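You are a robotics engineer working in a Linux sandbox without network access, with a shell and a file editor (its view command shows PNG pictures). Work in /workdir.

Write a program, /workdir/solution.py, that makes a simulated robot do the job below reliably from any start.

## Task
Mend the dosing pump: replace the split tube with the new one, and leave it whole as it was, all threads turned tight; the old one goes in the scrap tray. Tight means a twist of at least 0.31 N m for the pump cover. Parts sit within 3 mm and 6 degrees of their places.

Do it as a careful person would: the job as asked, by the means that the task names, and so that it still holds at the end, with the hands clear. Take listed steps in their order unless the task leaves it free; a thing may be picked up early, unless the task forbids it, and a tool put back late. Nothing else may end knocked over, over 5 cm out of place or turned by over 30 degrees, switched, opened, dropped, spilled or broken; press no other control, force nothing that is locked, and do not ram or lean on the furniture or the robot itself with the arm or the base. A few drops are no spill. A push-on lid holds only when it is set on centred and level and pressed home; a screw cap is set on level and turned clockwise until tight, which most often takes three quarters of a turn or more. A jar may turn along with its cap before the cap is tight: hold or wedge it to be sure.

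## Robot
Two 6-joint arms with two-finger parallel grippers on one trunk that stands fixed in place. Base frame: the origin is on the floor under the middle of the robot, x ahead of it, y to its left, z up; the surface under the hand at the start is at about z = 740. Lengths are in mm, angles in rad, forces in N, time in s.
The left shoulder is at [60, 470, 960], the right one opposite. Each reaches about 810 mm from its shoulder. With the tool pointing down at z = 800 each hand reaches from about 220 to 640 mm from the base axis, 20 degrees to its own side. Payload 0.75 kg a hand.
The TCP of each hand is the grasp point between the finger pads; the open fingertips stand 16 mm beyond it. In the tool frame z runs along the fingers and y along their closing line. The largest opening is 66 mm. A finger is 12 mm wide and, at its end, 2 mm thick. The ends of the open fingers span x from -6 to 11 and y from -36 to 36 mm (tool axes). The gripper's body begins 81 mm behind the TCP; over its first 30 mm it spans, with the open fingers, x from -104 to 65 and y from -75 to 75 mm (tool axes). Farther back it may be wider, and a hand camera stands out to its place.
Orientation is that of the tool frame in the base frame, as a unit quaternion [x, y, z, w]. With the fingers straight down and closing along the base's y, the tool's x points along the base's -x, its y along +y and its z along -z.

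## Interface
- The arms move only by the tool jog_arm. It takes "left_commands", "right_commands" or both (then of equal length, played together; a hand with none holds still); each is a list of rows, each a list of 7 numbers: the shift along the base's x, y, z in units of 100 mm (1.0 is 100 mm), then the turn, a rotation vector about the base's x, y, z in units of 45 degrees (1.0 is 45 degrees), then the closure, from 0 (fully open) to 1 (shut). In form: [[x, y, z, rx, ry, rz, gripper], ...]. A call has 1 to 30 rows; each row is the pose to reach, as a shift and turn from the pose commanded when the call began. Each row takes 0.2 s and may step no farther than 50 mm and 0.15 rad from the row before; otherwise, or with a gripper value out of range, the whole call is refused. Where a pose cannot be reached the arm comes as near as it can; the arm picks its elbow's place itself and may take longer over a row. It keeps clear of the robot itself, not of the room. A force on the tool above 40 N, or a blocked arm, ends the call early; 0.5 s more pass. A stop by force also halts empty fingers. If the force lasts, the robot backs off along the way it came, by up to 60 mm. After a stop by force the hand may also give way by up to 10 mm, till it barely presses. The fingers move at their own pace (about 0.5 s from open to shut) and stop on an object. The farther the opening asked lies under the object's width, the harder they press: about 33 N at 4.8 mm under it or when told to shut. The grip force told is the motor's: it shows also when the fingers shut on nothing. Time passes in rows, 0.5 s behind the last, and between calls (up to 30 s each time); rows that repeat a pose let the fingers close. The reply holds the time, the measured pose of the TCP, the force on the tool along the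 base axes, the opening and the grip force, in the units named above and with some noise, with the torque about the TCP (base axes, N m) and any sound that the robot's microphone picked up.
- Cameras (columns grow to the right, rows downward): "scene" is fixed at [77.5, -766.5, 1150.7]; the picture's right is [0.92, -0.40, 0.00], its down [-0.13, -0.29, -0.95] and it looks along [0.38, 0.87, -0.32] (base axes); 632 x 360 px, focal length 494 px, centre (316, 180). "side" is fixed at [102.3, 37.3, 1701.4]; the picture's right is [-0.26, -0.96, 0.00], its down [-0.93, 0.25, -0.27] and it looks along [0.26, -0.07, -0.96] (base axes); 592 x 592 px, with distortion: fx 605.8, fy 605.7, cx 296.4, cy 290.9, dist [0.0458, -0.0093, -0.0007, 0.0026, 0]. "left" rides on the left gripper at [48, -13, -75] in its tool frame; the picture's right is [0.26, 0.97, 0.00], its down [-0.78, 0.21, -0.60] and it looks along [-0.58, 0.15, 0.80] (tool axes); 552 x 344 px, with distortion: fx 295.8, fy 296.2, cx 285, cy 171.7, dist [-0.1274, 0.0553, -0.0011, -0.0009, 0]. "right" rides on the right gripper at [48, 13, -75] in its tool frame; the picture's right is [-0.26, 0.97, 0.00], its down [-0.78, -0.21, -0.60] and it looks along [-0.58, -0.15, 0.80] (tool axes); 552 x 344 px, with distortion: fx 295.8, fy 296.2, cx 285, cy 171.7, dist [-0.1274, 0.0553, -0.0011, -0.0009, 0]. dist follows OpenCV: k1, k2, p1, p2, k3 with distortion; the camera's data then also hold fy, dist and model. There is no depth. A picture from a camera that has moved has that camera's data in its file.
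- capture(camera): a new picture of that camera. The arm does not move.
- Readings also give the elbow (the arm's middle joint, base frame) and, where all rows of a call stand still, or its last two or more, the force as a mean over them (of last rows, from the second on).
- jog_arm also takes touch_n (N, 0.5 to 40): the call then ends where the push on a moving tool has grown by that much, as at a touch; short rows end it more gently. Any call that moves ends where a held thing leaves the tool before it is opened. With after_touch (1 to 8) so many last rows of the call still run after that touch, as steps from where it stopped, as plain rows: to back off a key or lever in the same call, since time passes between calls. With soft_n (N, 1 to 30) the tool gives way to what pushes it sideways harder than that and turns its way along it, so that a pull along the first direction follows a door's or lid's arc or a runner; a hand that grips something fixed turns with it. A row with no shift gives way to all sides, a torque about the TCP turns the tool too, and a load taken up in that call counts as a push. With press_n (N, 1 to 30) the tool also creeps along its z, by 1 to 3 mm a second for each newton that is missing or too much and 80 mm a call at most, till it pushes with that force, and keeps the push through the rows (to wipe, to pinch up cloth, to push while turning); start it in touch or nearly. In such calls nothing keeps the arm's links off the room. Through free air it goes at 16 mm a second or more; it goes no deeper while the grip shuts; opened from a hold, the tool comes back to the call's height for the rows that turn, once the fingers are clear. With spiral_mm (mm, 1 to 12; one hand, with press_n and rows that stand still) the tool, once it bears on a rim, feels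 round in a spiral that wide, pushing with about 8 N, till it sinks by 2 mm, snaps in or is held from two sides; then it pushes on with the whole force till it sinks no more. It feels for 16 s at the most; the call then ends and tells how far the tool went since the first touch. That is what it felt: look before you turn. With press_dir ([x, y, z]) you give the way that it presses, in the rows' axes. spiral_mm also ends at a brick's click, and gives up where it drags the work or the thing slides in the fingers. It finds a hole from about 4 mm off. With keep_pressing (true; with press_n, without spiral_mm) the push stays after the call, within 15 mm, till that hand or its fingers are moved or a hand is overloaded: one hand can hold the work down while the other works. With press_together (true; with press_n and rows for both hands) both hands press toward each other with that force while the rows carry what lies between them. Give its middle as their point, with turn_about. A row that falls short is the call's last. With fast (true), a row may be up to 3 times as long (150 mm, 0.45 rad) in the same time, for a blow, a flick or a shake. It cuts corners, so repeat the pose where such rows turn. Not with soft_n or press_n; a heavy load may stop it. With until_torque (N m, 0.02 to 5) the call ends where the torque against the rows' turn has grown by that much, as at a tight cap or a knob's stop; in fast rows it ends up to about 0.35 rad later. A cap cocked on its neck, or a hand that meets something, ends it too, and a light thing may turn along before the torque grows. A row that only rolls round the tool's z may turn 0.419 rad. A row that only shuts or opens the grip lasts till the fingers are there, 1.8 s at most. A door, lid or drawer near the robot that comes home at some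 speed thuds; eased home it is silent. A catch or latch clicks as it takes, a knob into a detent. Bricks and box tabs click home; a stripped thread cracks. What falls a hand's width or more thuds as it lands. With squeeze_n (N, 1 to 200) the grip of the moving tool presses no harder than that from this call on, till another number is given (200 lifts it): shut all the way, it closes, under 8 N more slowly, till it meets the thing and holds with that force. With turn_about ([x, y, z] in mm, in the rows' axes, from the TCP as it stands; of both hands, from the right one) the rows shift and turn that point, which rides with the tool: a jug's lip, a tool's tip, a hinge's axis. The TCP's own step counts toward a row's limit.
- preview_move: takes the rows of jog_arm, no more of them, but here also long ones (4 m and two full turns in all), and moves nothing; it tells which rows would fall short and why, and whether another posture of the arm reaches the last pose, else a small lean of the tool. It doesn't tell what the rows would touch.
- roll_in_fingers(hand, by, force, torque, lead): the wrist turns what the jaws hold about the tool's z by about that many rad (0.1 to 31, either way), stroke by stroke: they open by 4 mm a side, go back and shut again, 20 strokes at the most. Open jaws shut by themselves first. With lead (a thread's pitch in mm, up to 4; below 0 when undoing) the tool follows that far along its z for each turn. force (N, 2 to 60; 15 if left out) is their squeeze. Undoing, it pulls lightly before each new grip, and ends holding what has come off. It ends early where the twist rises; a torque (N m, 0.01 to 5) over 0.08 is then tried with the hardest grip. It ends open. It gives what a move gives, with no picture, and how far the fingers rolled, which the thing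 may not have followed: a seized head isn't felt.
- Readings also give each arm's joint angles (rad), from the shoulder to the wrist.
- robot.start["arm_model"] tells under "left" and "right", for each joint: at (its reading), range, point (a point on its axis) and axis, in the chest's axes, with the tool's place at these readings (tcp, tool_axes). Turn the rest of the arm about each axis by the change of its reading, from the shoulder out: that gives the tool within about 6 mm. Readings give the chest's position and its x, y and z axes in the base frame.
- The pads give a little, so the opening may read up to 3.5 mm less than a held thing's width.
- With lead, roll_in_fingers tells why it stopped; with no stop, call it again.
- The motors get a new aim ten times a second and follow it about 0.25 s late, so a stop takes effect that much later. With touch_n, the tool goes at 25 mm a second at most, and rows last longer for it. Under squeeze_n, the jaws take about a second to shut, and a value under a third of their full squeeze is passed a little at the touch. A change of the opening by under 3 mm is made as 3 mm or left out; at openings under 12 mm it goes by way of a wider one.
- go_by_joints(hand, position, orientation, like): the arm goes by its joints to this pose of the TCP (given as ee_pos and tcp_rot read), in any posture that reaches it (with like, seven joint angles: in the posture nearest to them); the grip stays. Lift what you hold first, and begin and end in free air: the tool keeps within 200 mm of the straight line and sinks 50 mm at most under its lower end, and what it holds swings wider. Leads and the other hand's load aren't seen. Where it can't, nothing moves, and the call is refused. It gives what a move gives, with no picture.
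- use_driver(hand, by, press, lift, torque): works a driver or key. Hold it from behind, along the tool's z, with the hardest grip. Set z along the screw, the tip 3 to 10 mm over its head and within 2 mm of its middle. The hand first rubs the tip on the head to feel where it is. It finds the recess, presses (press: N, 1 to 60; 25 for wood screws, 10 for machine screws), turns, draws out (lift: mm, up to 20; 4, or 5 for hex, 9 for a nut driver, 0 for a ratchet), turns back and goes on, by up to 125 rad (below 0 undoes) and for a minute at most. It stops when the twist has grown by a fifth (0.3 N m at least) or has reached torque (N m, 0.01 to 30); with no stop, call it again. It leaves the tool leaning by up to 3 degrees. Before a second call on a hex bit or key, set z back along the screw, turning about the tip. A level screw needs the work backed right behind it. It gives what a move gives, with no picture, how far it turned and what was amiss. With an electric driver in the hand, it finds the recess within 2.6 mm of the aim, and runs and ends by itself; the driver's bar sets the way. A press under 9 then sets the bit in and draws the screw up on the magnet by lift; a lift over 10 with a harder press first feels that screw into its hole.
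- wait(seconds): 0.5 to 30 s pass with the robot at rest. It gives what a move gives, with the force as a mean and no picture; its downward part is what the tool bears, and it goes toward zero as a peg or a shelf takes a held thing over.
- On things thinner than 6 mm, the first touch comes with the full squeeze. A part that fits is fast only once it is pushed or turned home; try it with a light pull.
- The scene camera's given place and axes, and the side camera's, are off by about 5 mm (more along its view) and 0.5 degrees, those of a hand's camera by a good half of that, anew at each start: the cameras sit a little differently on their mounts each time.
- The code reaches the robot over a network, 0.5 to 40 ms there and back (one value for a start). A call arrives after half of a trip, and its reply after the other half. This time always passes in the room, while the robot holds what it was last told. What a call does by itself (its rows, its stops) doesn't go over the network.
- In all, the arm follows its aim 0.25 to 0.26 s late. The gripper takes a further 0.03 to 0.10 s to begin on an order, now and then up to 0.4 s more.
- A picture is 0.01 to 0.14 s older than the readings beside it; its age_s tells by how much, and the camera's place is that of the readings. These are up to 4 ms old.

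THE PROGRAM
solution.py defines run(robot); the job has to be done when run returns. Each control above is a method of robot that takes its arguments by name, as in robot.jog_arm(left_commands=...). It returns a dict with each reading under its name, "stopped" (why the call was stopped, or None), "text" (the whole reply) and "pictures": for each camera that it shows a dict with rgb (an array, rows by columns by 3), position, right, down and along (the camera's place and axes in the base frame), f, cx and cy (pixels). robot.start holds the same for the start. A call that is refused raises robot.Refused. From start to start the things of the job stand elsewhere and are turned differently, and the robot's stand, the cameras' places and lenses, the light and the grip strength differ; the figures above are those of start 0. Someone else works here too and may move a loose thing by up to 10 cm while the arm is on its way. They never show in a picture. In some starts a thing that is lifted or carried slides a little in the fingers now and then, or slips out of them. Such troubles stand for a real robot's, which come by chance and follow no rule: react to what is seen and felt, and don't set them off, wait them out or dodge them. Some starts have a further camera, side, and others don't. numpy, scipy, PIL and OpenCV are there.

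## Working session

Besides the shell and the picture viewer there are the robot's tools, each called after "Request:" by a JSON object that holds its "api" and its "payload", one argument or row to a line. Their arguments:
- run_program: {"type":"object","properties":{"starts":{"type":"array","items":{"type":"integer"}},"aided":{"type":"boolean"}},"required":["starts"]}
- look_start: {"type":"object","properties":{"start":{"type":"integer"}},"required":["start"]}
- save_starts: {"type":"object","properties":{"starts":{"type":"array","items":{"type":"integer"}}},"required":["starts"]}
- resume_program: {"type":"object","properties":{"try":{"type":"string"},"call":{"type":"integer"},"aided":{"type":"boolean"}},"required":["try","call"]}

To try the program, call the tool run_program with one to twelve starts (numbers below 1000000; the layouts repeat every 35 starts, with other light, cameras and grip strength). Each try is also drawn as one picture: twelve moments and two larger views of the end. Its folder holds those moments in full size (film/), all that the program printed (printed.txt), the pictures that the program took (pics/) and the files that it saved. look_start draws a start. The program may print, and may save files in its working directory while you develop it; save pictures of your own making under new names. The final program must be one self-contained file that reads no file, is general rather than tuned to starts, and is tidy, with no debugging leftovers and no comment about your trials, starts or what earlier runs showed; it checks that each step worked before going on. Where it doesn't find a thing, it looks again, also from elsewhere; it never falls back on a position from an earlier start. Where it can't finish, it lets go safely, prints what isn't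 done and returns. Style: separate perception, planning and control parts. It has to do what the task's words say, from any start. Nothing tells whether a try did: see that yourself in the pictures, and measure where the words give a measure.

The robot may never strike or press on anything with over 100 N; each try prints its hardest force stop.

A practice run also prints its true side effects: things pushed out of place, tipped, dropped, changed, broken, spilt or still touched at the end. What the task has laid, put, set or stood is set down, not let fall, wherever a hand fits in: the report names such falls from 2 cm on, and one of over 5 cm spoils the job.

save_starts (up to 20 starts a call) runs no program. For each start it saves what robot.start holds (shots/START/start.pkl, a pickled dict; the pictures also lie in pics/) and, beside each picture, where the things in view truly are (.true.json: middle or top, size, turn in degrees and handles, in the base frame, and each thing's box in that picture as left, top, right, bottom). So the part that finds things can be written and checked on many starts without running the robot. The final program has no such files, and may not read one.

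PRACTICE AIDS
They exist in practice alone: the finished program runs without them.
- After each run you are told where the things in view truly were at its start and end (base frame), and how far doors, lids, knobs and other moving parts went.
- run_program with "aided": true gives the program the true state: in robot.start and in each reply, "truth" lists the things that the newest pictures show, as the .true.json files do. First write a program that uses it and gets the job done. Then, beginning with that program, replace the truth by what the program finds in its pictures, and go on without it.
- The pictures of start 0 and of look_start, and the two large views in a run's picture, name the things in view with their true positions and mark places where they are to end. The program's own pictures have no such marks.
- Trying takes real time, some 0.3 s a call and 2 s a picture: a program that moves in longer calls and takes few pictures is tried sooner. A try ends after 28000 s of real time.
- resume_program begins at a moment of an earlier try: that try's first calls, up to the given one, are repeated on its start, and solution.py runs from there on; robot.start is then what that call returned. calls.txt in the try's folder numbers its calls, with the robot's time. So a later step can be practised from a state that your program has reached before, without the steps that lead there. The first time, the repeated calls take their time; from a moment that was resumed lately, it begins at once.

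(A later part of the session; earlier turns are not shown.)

Request:
{"api": "run_program", "payload": {
  "starts": [25,26,20,7,8,9,10,11,12,13],
  "aided": true
}}

```text
start 25: the program ran to its end; ended at 29 s after 18 calls; force stops 0; side effects: none; picture: runs/023_start25/film.png
truly, at the start (base frame, mm): dosing pump middle [392.0, -18.0, 789.0], turned -99.0 degrees; new tube middle [337.0, 109.0, 760.0], turned -88.0 degrees; pump rotor middle [407.0, -20.0, 825.0], turned -99.0 degrees; pump cover middle [407.0, -20.0, 849.0], turned -99.0 degrees; split tube middle [380.0, -16.0, 822.0], turned -99.0 degrees; scrap tray top [407.0, -197.0, 749.0], turned -88.0 degrees; scrap tray middle [407.0, -197.0, 760.0], turned -88.0 degrees; service tray middle [411.0, -48.0, 748.0], turned -88.0 degrees; blue coupling middle [361.0, -391.0, 748.0], turned 0.0 degrees; red coupling middle [447.0, -381.0, 748.0], turned 0.0 degrees; detergent pack middle [565.0, -404.0, 822.0], turned -90.0 degrees
truly, at the end (base frame, mm): dosing pump middle [392.0, -18.0, 789.0], turned -99.0 degrees; new tube middle [337.0, 109.0, 760.0], turned -88.0 degrees; pump rotor middle [407.0, -20.0, 825.0], turned -99.0 degrees; pump cover middle [407.0, -20.0, 849.0], turned -99.0 degrees; split tube middle [380.0, -16.0, 822.0], turned -99.0 degrees; scrap tray top [407.0, -197.0, 749.0], turned -88.0 degrees; blue coupling middle [361.0, -391.0, 748.0], turned 0.0 degrees; red coupling middle [318.0, -501.0, 748.0], turned 0.0 degrees; red coupling middle [447.0, -381.0, 748.0], turned 0.0 degrees; black plug middle [275.0, -533.0, 748.0], turned -180.0 degrees; detergent pack middle [565.0, -404.0, 822.0], turned -90.0 degrees; scrap tray middle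 [407.0, -197.0, 760.0], turned -88.0 degrees; blue coupling middle [404.0, -551.0, 748.0], turned 0.0 degrees; rinse aid pack middle [565.0, -505.0, 822.0], turned -90.0 degrees; blue hose middle [362.0, -625.0, 744.0]; red hose middle [447.0, -615.0, 744.0]
cture, PACK), share=0.85)
    ~~~~~~~~~~~~^^^^^^^^^^^^^^^^^^^^^^^^^^^^^^^^^^^^^^^^^^^^^^^^^^^^^^
  File "solution.py", line 1619, in <lambda>
    old=getattr(cls,name); setattr(cls,name,lambda self,*a,**k:f(old,self,*a,**k)); return f
                                                               ~^^^^^^^^^^^^^^^^^
  File "solution.py", line 1674, in _
    r=old(self,part,fits,**k)
  File "solution.py", line 619, in accept
    fits = [fit for fit in fits if fit.edges >= 30 and fit.share > share and fit.colour > 0.12]
                           ^^^^
TypeError: 'NoneType' object is not iterable

END 18 calls 29.2 s; cpu 5 new tubeT(-122 -63 -62|t0 y11) rotorT(-0 0 0|t0 y-0)

start 26: the program ran to its end; ended at 25 s after 15 calls; force stops 0; side effects: none; picture: runs/023_start26/film.png
truly, at the start (base frame, mm): dosing pump middle [369.0, 68.0, 789.0], turned -79.0 degrees; new tube middle [353.0, 235.0, 760.0], turned -87.0 degrees; pump rotor middle [384.0, 71.0, 825.0], turned -79.0 degrees; pump cover middle [384.0, 71.0, 849.0], turned -79.0 degrees; split tube middle [357.0, 66.0, 822.0], turned -79.0 degrees; scrap tray top [400.0, -92.0, 749.0], turned -87.0 degrees; service tray middle [402.0, 56.0, 748.0], turned -87.0 degrees; scrap tray middle [400.0, -92.0, 760.0], turned -87.0 degrees; pump leaflet middle [691.0, 158.0, 873.0], turned -85.0 degrees; blue coupling middle [361.0, -341.0, 748.0], turned 0.0 degrees; red coupling middle [447.0, -331.0, 748.0], turned 0.0 degrees
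truly, at the end (base frame, mm): dosing pump middle [369.0, 68.0, 789.0], turned -79.0 degrees; new tube middle [353.0, 235.0, 760.0], turned -87.0 degrees; pump rotor middle [384.0, 71.0, 825.0], turned -79.0 degrees; pump cover middle [384.0, 71.0, 849.0], turned -79.0 degrees; split tube middle [357.0, 66.0, 822.0], turned -79.0 degrees; scrap tray top [400.0, -92.0, 749.0], turned -87.0 degrees; blue coupling middle [361.0, -341.0, 748.0], turned 0.0 degrees; red coupling middle [318.0, -451.0, 748.0], turned 0.0 degrees; black plug middle [275.0, -483.0, 748.0], turned 180.0 degrees; red coupling middle [447.0, -331.0, 748.0], turned 0.0 degrees; blue coupling middle [404.0, -501.0, 748.0], turned 0.0 degrees; detergent pack middle [564.0, -355.0, 822.0], turned -90.0 degrees; rinse aid pack middle [564.0, -456.0, 822.0], turned -90.0 degrees; blue hose middle [362.0, -575.0, 744.0]; red hose middle [447.0, -565.0, 744.0]; scrap tray middle [400.0, -92.0, 760.0], turned -87.0 degrees
cture, PACK), share=0.85)
    ~~~~~~~~~~~~^^^^^^^^^^^^^^^^^^^^^^^^^^^^^^^^^^^^^^^^^^^^^^^^^^^^^^
  File "solution.py", line 1619, in <lambda>
    old=getattr(cls,name); setattr(cls,name,lambda self,*a,**k:f(old,self,*a,**k)); return f
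                                                               ~^^^^^^^^^^^^^^^^^
  File "solution.py", line 1674, in _
    r=old(self,part,fits,**k)
  File "solution.py", line 619, in accept
    fits = [fit for fit in fits if fit.edges >= 30 and fit.share > share and fit.colour > 0.12]
                           ^^^^
TypeError: 'NoneType' object is not iterable

END 15 calls 25.2 s; cpu 5 new tubeT(-163 28 -62|t0 y-8) rotorT(-0 0 0|t0 y-0)

start 20: the program ran to its end; ended at 53 s after 26 calls; force stops 0; side effects: none; picture: runs/023_start20/film.png
truly, at the start (base frame, mm): dosing pump middle [369.0, -96.0, 789.0], turned -95.0 degrees; new tube middle [343.0, 39.0, 760.0], turned -92.0 degrees; pump rotor middle [384.0, -97.0, 825.0], turned -95.0 degrees; pump cover middle [384.0, -97.0, 849.0], turned -95.0 degrees; split tube middle [357.0, -95.0, 822.0], turned -95.0 degrees; scrap tray top [387.0, -271.0, 749.0], turned -92.0 degrees; scrap tray middle [387.0, -271.0, 760.0], turned -92.0 degrees; service tray middle [403.0, -124.0, 748.0], turned -92.0 degrees; red coupling middle [447.0, -481.0, 748.0], turned 0.0 degrees; detergent pack middle [564.0, -505.0, 822.0], turned -90.0 degrees; blue coupling middle [361.0, -491.0, 748.0], turned 0.0 degrees; pump leaflet middle [705.0, -90.0, 873.0], turned -98.0 degrees; rinse aid pack middle [564.0, -606.0, 822.0], turned -90.0 degrees; red coupling middle [318.0, -601.0, 748.0], turned 0.0 degrees
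truly, at the end (base frame, mm): dosing pump middle [369.0, -96.0, 789.0], turned -95.0 degrees; new tube middle [343.0, 39.0, 760.0], turned -92.0 degrees; pump rotor middle [384.0, -97.0, 825.0], turned -95.0 degrees; pump cover middle [384.0, -97.0, 849.0], turned -95.0 degrees; split tube middle [357.0, -95.0, 822.0], turned -95.0 degrees; scrap tray top [387.0, -271.0, 749.0], turned -92.0 degrees; blue coupling middle [361.0, -491.0, 748.0], turned 0.0 degrees; red coupling middle [318.0, -601.0, 748.0], turned 0.0 degrees; red coupling middle [447.0, -481.0, 748.0], turned 0.0 degrees; black plug middle [275.0, -633.0, 748.0], turned 180.0 degrees; scrap tray middle [387.0, -271.0, 760.0], turned -92.0 degrees; detergent pack middle [564.0, -505.0, 822.0], turned -90.0 degrees; blue coupling middle [404.0, -651.0, 748.0], turned 0.0 degrees; rinse aid pack middle [564.0, -606.0, 822.0], turned -90.0 degrees; blue hose middle [362.0, -725.0, 744.0]; red hose middle [447.0, -715.0, 744.0]
cture, PACK), share=0.85)
    ~~~~~~~~~~~~^^^^^^^^^^^^^^^^^^^^^^^^^^^^^^^^^^^^^^^^^^^^^^^^^^^^^^
  File "solution.py", line 1619, in <lambda>
    old=getattr(cls,name); setattr(cls,name,lambda self,*a,**k:f(old,self,*a,**k)); return f
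                                                               ~^^^^^^^^^^^^^^^^^
  File "solution.py", line 1674, in _
    r=old(self,part,fits,**k)
  File "solution.py", line 619, in accept
    fits = [fit for fit in fits if fit.edges >= 30 and fit.share > share and fit.colour > 0.12]
                           ^^^^
TypeError: 'NoneType' object is not iterable

END 26 calls 52.5 s; cpu 8 new tubeT(-134 -26 -62|t0 y3) rotorT(-0 0 0|t0 y0)

start 7: the program ran to its end; ended at 27 s after 15 calls; force stops 0; side effects: none; picture: runs/023_start7/film.png
truly, at the start (base frame, mm): dosing pump middle [373.0, 54.0, 789.0], turned -99.0 degrees; new tube middle [480.0, 198.0, 760.0], turned -107.0 degrees; pump rotor middle [388.0, 51.0, 825.0], turned -99.0 degrees; pump cover middle [388.0, 51.0, 849.0], turned -99.0 degrees; split tube middle [361.0, 55.0, 822.0], turned -99.0 degrees; scrap tray top [393.0, -106.0, 749.0], turned -93.0 degrees; scrap tray middle [393.0, -106.0, 760.0], turned -93.0 degrees; service tray middle [410.0, 41.0, 748.0], turned -93.0 degrees; blue coupling middle [361.0, -341.0, 748.0], turned 0.0 degrees; red coupling middle [447.0, -331.0, 748.0], turned 0.0 degrees
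truly, at the end (base frame, mm): dosing pump middle [373.0, 54.0, 789.0], turned -99.0 degrees; new tube middle [480.0, 198.0, 760.0], turned -107.0 degrees; pump rotor middle [388.0, 51.0, 825.0], turned -99.0 degrees; pump cover middle [388.0, 51.0, 849.0], turned -99.0 degrees; split tube middle [361.0, 55.0, 822.0], turned -99.0 degrees; scrap tray top [393.0, -106.0, 749.0], turned -93.0 degrees; blue coupling middle [361.0, -341.0, 748.0], turned 0.0 degrees; red coupling middle [318.0, -451.0, 748.0], turned 0.0 degrees; black plug middle [275.0, -483.0, 748.0], turned -180.0 degrees; red coupling middle [447.0, -331.0, 748.0], turned 0.0 degrees; blue coupling middle [404.0, -501.0, 748.0], turned 0.0 degrees; detergent pack middle [565.0, -354.0, 822.0], turned -90.0 degrees; rinse aid pack middle [565.0, -455.0, 822.0], turned -90.0 degrees; blue hose middle [362.0, -575.0, 744.0]; scrap tray middle [393.0, -106.0, 760.0], turned -93.0 degrees; red hose middle [447.0, -565.0, 744.0]
cture, PACK), share=0.85)
    ~~~~~~~~~~~~^^^^^^^^^^^^^^^^^^^^^^^^^^^^^^^^^^^^^^^^^^^^^^^^^^^^^^
  File "solution.py", line 1619, in <lambda>
    old=getattr(cls,name); setattr(cls,name,lambda self,*a,**k:f(old,self,*a,**k)); return f
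                                                               ~^^^^^^^^^^^^^^^^^
  File "solution.py", line 1674, in _
    r=old(self,part,fits,**k)
  File "solution.py", line 619, in accept
    fits = [fit for fit in fits if fit.edges >= 30 and fit.share > share and fit.colour > 0.12]
                           ^^^^
TypeError: 'NoneType' object is not iterable

END 15 calls 26.5 s; cpu 4 new tubeT(-155 95 -62|t0 y-8) rotorT(1 0 0|t0 y-0)

start 8: the program ran to its end; ended at 25 s after 15 calls; force stops 0; side effects: none; picture: runs/023_start8/film.png
truly, at the start (base frame, mm): dosing pump middle [453.0, 47.0, 789.0], turned -85.0 degrees; new tube middle [346.0, 170.0, 760.0], turned -90.0 degrees; pump rotor middle [468.0, 48.0, 825.0], turned -85.0 degrees; pump cover middle [468.0, 48.0, 849.0], turned -85.0 degrees; split tube middle [440.0, 46.0, 822.0], turned -85.0 degrees; scrap tray top [403.0, -138.0, 749.0], turned -90.0 degrees; scrap tray middle [403.0, -138.0, 760.0], turned -90.0 degrees; service tray middle [413.0, 10.0, 748.0], turned -90.0 degrees; blue coupling middle [361.0, -391.0, 748.0], turned 0.0 degrees; red coupling middle [447.0, -381.0, 748.0], turned 0.0 degrees; detergent pack middle [564.0, -404.0, 822.0], turned -90.0 degrees; pump leaflet middle [733.0, 19.0, 873.0], turned -93.0 degrees
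truly, at the end (base frame, mm): dosing pump middle [453.0, 47.0, 789.0], turned -85.0 degrees; new tube middle [346.0, 170.0, 760.0], turned -90.0 degrees; pump rotor middle [468.0, 48.0, 825.0], turned -85.0 degrees; pump cover middle [468.0, 48.0, 849.0], turned -85.0 degrees; split tube middle [440.0, 46.0, 822.0], turned -85.0 degrees; scrap tray top [403.0, -138.0, 749.0], turned -90.0 degrees; blue coupling middle [361.0, -391.0, 748.0], turned 0.0 degrees; red coupling middle [318.0, -501.0, 748.0], turned 0.0 degrees; red coupling middle [447.0, -381.0, 748.0], turned 0.0 degrees; black plug middle [275.0, -533.0, 748.0], turned 180.0 degrees; detergent pack middle [564.0, -404.0, 822.0], turned -90.0 degrees; blue coupling middle [404.0, -551.0, 748.0], turned 0.0 degrees; scrap tray middle [403.0, -138.0, 760.0], turned -90.0 degrees; rinse aid pack middle [564.0, -505.0, 822.0], turned -90.0 degrees; blue hose middle [362.0, -625.0, 744.0]; red hose middle [447.0, -615.0, 744.0]
cture, PACK), share=0.85)
    ~~~~~~~~~~~~^^^^^^^^^^^^^^^^^^^^^^^^^^^^^^^^^^^^^^^^^^^^^^^^^^^^^^
  File "solution.py", line 1619, in <lambda>
    old=getattr(cls,name); setattr(cls,name,lambda self,*a,**k:f(old,self,*a,**k)); return f
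                                                               ~^^^^^^^^^^^^^^^^^
  File "solution.py", line 1674, in _
    r=old(self,part,fits,**k)
  File "solution.py", line 619, in accept
    fits = [fit for fit in fits if fit.edges >= 30 and fit.share > share and fit.colour > 0.12]
                           ^^^^
TypeError: 'NoneType' object is not iterable

END 15 calls 24.7 s; cpu 4 new tubeT(-129 -84 -62|t0 y-5) rotorT(0 0 0|t0 y0)

start 9: the program ran to its end; ended at 26 s after 16 calls; force stops 0; side effects: none; picture: runs/023_start9/film.png
truly, at the start (base frame, mm): dosing pump middle [409.0, 60.0, 789.0], turned -87.0 degrees; new tube middle [377.0, 191.0, 760.0], turned -87.0 degrees; pump rotor middle [424.0, 61.0, 825.0], turned -87.0 degrees; pump cover middle [424.0, 61.0, 849.0], turned -87.0 degrees; split tube middle [397.0, 59.0, 822.0], turned -87.0 degrees; scrap tray top [448.0, -114.0, 749.0], turned -87.0 degrees; scrap tray middle [448.0, -114.0, 760.0], turned -87.0 degrees; service tray middle [451.0, 34.0, 748.0], turned -87.0 degrees; blue coupling middle [411.0, -341.0, 748.0], turned 0.0 degrees; red coupling middle [497.0, -331.0, 748.0], turned 0.0 degrees; detergent pack middle [615.0, -354.0, 822.0], turned -90.0 degrees; red coupling middle [368.0, -451.0, 748.0], turned 0.0 degrees
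truly, at the end (base frame, mm): dosing pump middle [409.0, 60.0, 789.0], turned -87.0 degrees; new tube middle [377.0, 191.0, 760.0], turned -87.0 degrees; pump rotor middle [424.0, 61.0, 825.0], turned -87.0 degrees; pump cover middle [424.0, 61.0, 849.0], turned -87.0 degrees; split tube middle [397.0, 59.0, 822.0], turned -87.0 degrees; scrap tray top [448.0, -114.0, 749.0], turned -87.0 degrees; blue coupling middle [411.0, -341.0, 748.0], turned 0.0 degrees; red coupling middle [368.0, -451.0, 748.0], turned 0.0 degrees; black plug middle [325.0, -483.0, 748.0], turned -180.0 degrees; red coupling middle [497.0, -331.0, 748.0], turned 0.0 degrees; blue coupling middle [454.0, -501.0, 748.0], turned 0.0 degrees; detergent pack middle [615.0, -354.0, 822.0], turned -90.0 degrees; blue hose middle [412.0, -575.0, 744.0]; rinse aid pack middle [615.0, -455.0, 822.0], turned -90.0 degrees; scrap tray middle [448.0, -114.0, 760.0], turned -87.0 degrees; red hose middle [497.0, -565.0, 744.0]
cture, PACK), share=0.85)
    ~~~~~~~~~~~~^^^^^^^^^^^^^^^^^^^^^^^^^^^^^^^^^^^^^^^^^^^^^^^^^^^^^^
  File "solution.py", line 1619, in <lambda>
    old=getattr(cls,name); setattr(cls,name,lambda self,*a,**k:f(old,self,*a,**k)); return f
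                                                               ~^^^^^^^^^^^^^^^^^
  File "solution.py", line 1674, in _
    r=old(self,part,fits,**k)
  File "solution.py", line 619, in accept
    fits = [fit for fit in fits if fit.edges >= 30 and fit.share > share and fit.colour > 0.12]
                           ^^^^
TypeError: 'NoneType' object is not iterable

END 16 calls 26.5 s; cpu 5 new tubeT(-132 -13 -62|t0 y-0) rotorT(-0 0 0|t0 y-0)

start 10: the program ran to its end; ended at 28 s after 17 calls; force stops 0; side effects: none; picture: runs/023_start10/film.png
truly, at the start (base frame, mm): dosing pump middle [429.0, 49.0, 789.0], turned -90.0 degrees; new tube middle [347.0, 204.0, 760.0], turned -89.0 degrees; pump rotor middle [444.0, 49.0, 825.0], turned -90.0 degrees; pump cover middle [444.0, 49.0, 849.0], turned -90.0 degrees; split tube middle [416.0, 50.0, 822.0], turned -90.0 degrees; scrap tray top [411.0, -103.0, 749.0], turned -89.0 degrees; scrap tray middle [411.0, -103.0, 760.0], turned -89.0 degrees; service tray middle [417.0, 46.0, 748.0], turned -89.0 degrees; blue coupling middle [361.0, -391.0, 748.0], turned 0.0 degrees; red coupling middle [447.0, -381.0, 748.0], turned 0.0 degrees; pump leaflet middle [715.0, 43.0, 873.0], turned -81.0 degrees; detergent pack middle [564.0, -404.0, 822.0], turned -90.0 degrees
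truly, at the end (base frame, mm): dosing pump middle [429.0, 49.0, 789.0], turned -90.0 degrees; new tube middle [347.0, 204.0, 760.0], turned -89.0 degrees; pump rotor middle [444.0, 49.0, 825.0], turned -90.0 degrees; pump cover middle [444.0, 49.0, 849.0], turned -90.0 degrees; split tube middle [416.0, 50.0, 822.0], turned -90.0 degrees; scrap tray top [411.0, -103.0, 749.0], turned -89.0 degrees; blue coupling middle [361.0, -391.0, 748.0], turned 0.0 degrees; red coupling middle [447.0, -381.0, 748.0], turned 0.0 degrees; red coupling middle [318.0, -501.0, 748.0], turned 0.0 degrees; detergent pack middle [564.0, -404.0, 822.0], turned -90.0 degrees; black plug middle [275.0, -533.0, 748.0], turned 180.0 degrees; blue coupling middle [404.0, -551.0, 748.0], turned 0.0 degrees; rinse aid pack middle [564.0, -505.0, 822.0], turned -90.0 degrees; scrap tray middle [411.0, -103.0, 760.0], turned -89.0 degrees; blue hose middle [362.0, -625.0, 744.0]; red hose middle [447.0, -615.0, 744.0]
cture, PACK), share=0.85)
    ~~~~~~~~~~~~^^^^^^^^^^^^^^^^^^^^^^^^^^^^^^^^^^^^^^^^^^^^^^^^^^^^^^
  File "solution.py", line 1619, in <lambda>
    old=getattr(cls,name); setattr(cls,name,lambda self,*a,**k:f(old,self,*a,**k)); return f
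                                                               ~^^^^^^^^^^^^^^^^^
  File "solution.py", line 1674, in _
    r=old(self,part,fits,**k)
  File "solution.py", line 619, in accept
    fits = [fit for fit in fits if fit.edges >= 30 and fit.share > share and fit.colour > 0.12]
                           ^^^^
TypeError: 'NoneType' object is not iterable

END 17 calls 27.9 s; cpu 4 new tubeT(-155 -70 -62|t0 y1) rotorT(0 0 0|t0 y0)

start 11: the program ran to its end; ended at 26 s after 15 calls; force stops 0; side effects: none; picture: runs/023_start11/film.png
truly, at the start (base frame, mm): dosing pump middle [351.0, 3.0, 789.0], turned -86.0 degrees; new tube middle [323.0, 123.0, 760.0], turned -88.0 degrees; pump rotor middle [366.0, 4.0, 825.0], turned -86.0 degrees; pump cover middle [366.0, 4.0, 849.0], turned -86.0 degrees; split tube middle [339.0, 2.0, 822.0], turned -86.0 degrees; scrap tray top [391.0, -183.0, 749.0], turned -88.0 degrees; scrap tray middle [391.0, -183.0, 760.0], turned -88.0 degrees; service tray middle [396.0, -35.0, 748.0], turned -88.0 degrees; pump leaflet middle [716.0, 111.0, 873.0], turned -103.0 degrees; blue coupling middle [361.0, -391.0, 748.0], turned 0.0 degrees; red coupling middle [447.0, -381.0, 748.0], turned 0.0 degrees; detergent pack middle [565.0, -404.0, 822.0], turned -90.0 degrees
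truly, at the end (base frame, mm): dosing pump middle [351.0, 3.0, 789.0], turned -86.0 degrees; new tube middle [323.0, 123.0, 760.0], turned -88.0 degrees; pump rotor middle [366.0, 4.0, 825.0], turned -86.0 degrees; pump cover middle [366.0, 4.0, 849.0], turned -86.0 degrees; split tube middle [339.0, 2.0, 822.0], turned -86.0 degrees; scrap tray top [391.0, -183.0, 749.0], turned -88.0 degrees; blue coupling middle [361.0, -391.0, 748.0], turned 0.0 degrees; red coupling middle [447.0, -381.0, 748.0], turned 0.0 degrees; red coupling middle [318.0, -501.0, 748.0], turned 0.0 degrees; scrap tray middle [391.0, -183.0, 760.0], turned -88.0 degrees; detergent pack middle [565.0, -404.0, 822.0], turned -90.0 degrees; black plug middle [275.0, -533.0, 748.0], turned -180.0 degrees; blue coupling middle [404.0, -551.0, 748.0], turned 0.0 degrees; rinse aid pack middle [565.0, -505.0, 822.0], turned -90.0 degrees; blue hose middle [362.0, -625.0, 744.0]; red hose middle [447.0, -615.0, 744.0]
cture, PACK), share=0.85)
    ~~~~~~~~~~~~^^^^^^^^^^^^^^^^^^^^^^^^^^^^^^^^^^^^^^^^^^^^^^^^^^^^^^
  File "solution.py", line 1619, in <lambda>
    old=getattr(cls,name); setattr(cls,name,lambda self,*a,**k:f(old,self,*a,**k)); return f
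                                                               ~^^^^^^^^^^^^^^^^^
  File "solution.py", line 1674, in _
    r=old(self,part,fits,**k)
  File "solution.py", line 619, in accept
    fits = [fit for fit in fits if fit.edges >= 30 and fit.share > share and fit.colour > 0.12]
                           ^^^^
TypeError: 'NoneType' object is not iterable

END 15 calls 25.6 s; cpu 5 new tubeT(-121 -7 -62|t0 y-2) rotorT(0 0 0|t0 y-0)

start 12: the program ran to its end; ended at 27 s after 16 calls; force stops 0; side effects: none; picture: runs/023_start12/film.png
truly, at the start (base frame, mm): dosing pump middle [424.0, -17.0, 789.0], turned -104.0 degrees; new tube middle [399.0, 127.0, 760.0], turned -94.0 degrees; pump rotor middle [438.0, -21.0, 825.0], turned -104.0 degrees; pump cover middle [438.0, -21.0, 849.0], turned -104.0 degrees; split tube middle [412.0, -14.0, 822.0], turned -104.0 degrees; scrap tray top [432.0, -184.0, 749.0], turned -94.0 degrees; service tray middle [454.0, -37.0, 748.0], turned -94.0 degrees; scrap tray middle [432.0, -184.0, 760.0], turned -94.0 degrees; pump leaflet middle [735.0, 44.0, 873.0], turned -92.0 degrees
truly, at the end (base frame, mm): dosing pump middle [424.0, -17.0, 789.0], turned -104.0 degrees; new tube middle [399.0, 127.0, 760.0], turned -94.0 degrees; pump rotor middle [438.0, -21.0, 825.0], turned -104.0 degrees; pump cover middle [438.0, -21.0, 849.0], turned -104.0 degrees; split tube middle [412.0, -14.0, 822.0], turned -104.0 degrees; scrap tray top [432.0, -184.0, 749.0], turned -94.0 degrees; blue coupling middle [411.0, -441.0, 748.0], turned 0.0 degrees; red coupling middle [368.0, -551.0, 748.0], turned 0.0 degrees; red coupling middle [497.0, -431.0, 748.0], turned 0.0 degrees; black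 plug middle [325.0, -583.0, 748.0], turned 180.0 degrees; scrap tray middle [432.0, -184.0, 760.0], turned -94.0 degrees; detergent pack middle [614.0, -454.0, 822.0], turned -90.0 degrees; rinse aid pack middle [614.0, -555.0, 822.0], turned -90.0 degrees; blue hose middle [412.0, -675.0, 744.0]; red hose middle [497.0, -665.0, 744.0]
cture, PACK), share=0.85)
    ~~~~~~~~~~~~^^^^^^^^^^^^^^^^^^^^^^^^^^^^^^^^^^^^^^^^^^^^^^^^^^^^^^
  File "solution.py", line 1619, in <lambda>
    old=getattr(cls,name); setattr(cls,name,lambda self,*a,**k:f(old,self,*a,**k)); return f
                                                               ~^^^^^^^^^^^^^^^^^
  File "solution.py", line 1674, in _
    r=old(self,part,fits,**k)
  File "solution.py", line 619, in accept
    fits = [fit for fit in fits if fit.edges >= 30 and fit.share > share and fit.colour > 0.12]
                           ^^^^
TypeError: 'NoneType' object is not iterable

END 16 calls 26.5 s; cpu 5 new tubeT(-138 -47 -62|t0 y10) rotorT(0 -0 0|t0 y-0)

start 13: the program ran to its end; ended at 25 s after 15 calls; force stops 0; side effects: none; picture: runs/023_start13/film.png
truly, at the start (base frame, mm): dosing pump middle [390.0, 31.0, 789.0], turned -101.0 degrees; new tube middle [467.0, 174.0, 760.0], turned -96.0 degrees; pump rotor middle [405.0, 28.0, 825.0], turned -101.0 degrees; pump cover middle [405.0, 28.0, 849.0], turned -101.0 degrees; split tube middle [378.0, 33.0, 822.0], turned -101.0 degrees; scrap tray top [392.0, -137.0, 749.0], turned -90.0 degrees; scrap tray middle [392.0, -137.0, 760.0], turned -90.0 degrees; service tray middle [403.0, 10.0, 748.0], turned -90.0 degrees; blue coupling middle [361.0, -391.0, 748.0], turned 0.0 degrees; red coupling middle [447.0, -381.0,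 748.0], turned 0.0 degrees
truly, at the end (base frame, mm): dosing pump middle [390.0, 31.0, 789.0], turned -101.0 degrees; new tube middle [467.0, 174.0, 760.0], turned -96.0 degrees; pump rotor middle [405.0, 28.0, 825.0], turned -101.0 degrees; pump cover middle [405.0, 28.0, 849.0], turned -101.0 degrees; split tube middle [378.0, 33.0, 822.0], turned -101.0 degrees; scrap tray top [392.0, -137.0, 749.0], turned -90.0 degrees; blue coupling middle [361.0, -391.0, 748.0], turned 0.0 degrees; red coupling middle [447.0, -381.0, 748.0], turned 0.0 degrees; red coupling middle [318.0, -501.0, 748.0], turned 0.0 degrees; detergent pack middle [564.0, -404.0, 822.0], turned -90.0 degrees; black plug middle [275.0, -533.0, 748.0], turned 180.0 degrees; scrap tray middle [392.0, -137.0, 760.0], turned -90.0 degrees; blue coupling middle [404.0, -551.0, 748.0], turned 0.0 degrees; rinse aid pack middle [564.0, -505.0, 822.0], turned -90.0 degrees; blue hose middle [362.0, -625.0, 744.0]; red hose middle [447.0, -615.0, 744.0]
cture, PACK), share=0.85)
    ~~~~~~~~~~~~^^^^^^^^^^^^^^^^^^^^^^^^^^^^^^^^^^^^^^^^^^^^^^^^^^^^^^
  File "solution.py", line 1619, in <lambda>
    old=getattr(cls,name); setattr(cls,name,lambda self,*a,**k:f(old,self,*a,**k)); return f
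                                                               ~^^^^^^^^^^^^^^^^^
  File "solution.py", line 1674, in _
    r=old(self,part,fits,**k)
  File "solution.py", line 619, in accept
    fits = [fit for fit in fits if fit.edges >= 30 and fit.share > share and fit.colour > 0.12]
                           ^^^^
TypeError: 'NoneType' object is not iterable

END 15 calls 24.8 s; cpu 3 new tubeT(-157 60 -62|t0 y5) rotorT(0 0 0|t0 y0)
```

```bash
cd /workdir && cat build.sh && grep -n "fits_anywhere" -A8 dev.py | head -60; wc -l src/*.py
```

```text
#!/bin/bash
# ./build.sh final | dev | truth
cd /workdir; cat src/[0-9]_*.py > prog.py
case $1 in
 final) cp prog.py solution.py;;
 dev) ( cat prog.py; echo "TRUTH_FIND=False"; cat dev.py $2 ) > solution.py;;
 truth) ( cat prog.py; echo "TRUTH_FIND=True"; cat dev.py $2 ) > solution.py;;
esac
python3 -m py_compile solution.py && python3 -c "import solution"
79:@wrapm(Scene,'fits_anywhere')
80-def _(old,self,picture,part):
81-    v=VERBOSE[0]; VERBOSE[0]=False; r=old(self,picture,part); VERBOSE[0]=v
82-    if part is not PACK: print(f'   anywhere{picture.n} {part.name}',*['%.2f/%d c%.2f %s'%(f.share,f.edges,f.colour,say(f.pose)) for f in sorted(r,key=lambda f:-f.share)[:2]],tsay(part)); return r
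83-@wrapm(Scene,'accept')
84-def _(old,self,part,fits,**k):
85-    r=old(self,part,fits,**k)
86-    if (VERBOSE[0] or not r) and (r or part is not PACK): print(f'   fit{N[0]} {part.name}',*['%.2f/%d c%.2f'%(f.share,f.edges,f.colour) for f in fits[:3]],say(self.poses[part]) if r else 'NOT SEEN',tsay(part))
87-    return r
  188 src/0_geometry.py
  104 src/1_models.py
  395 src/2_perception.py
  215 src/3_planning.py
  218 src/4_control.py
  468 src/5_job.py
 1588 total
```

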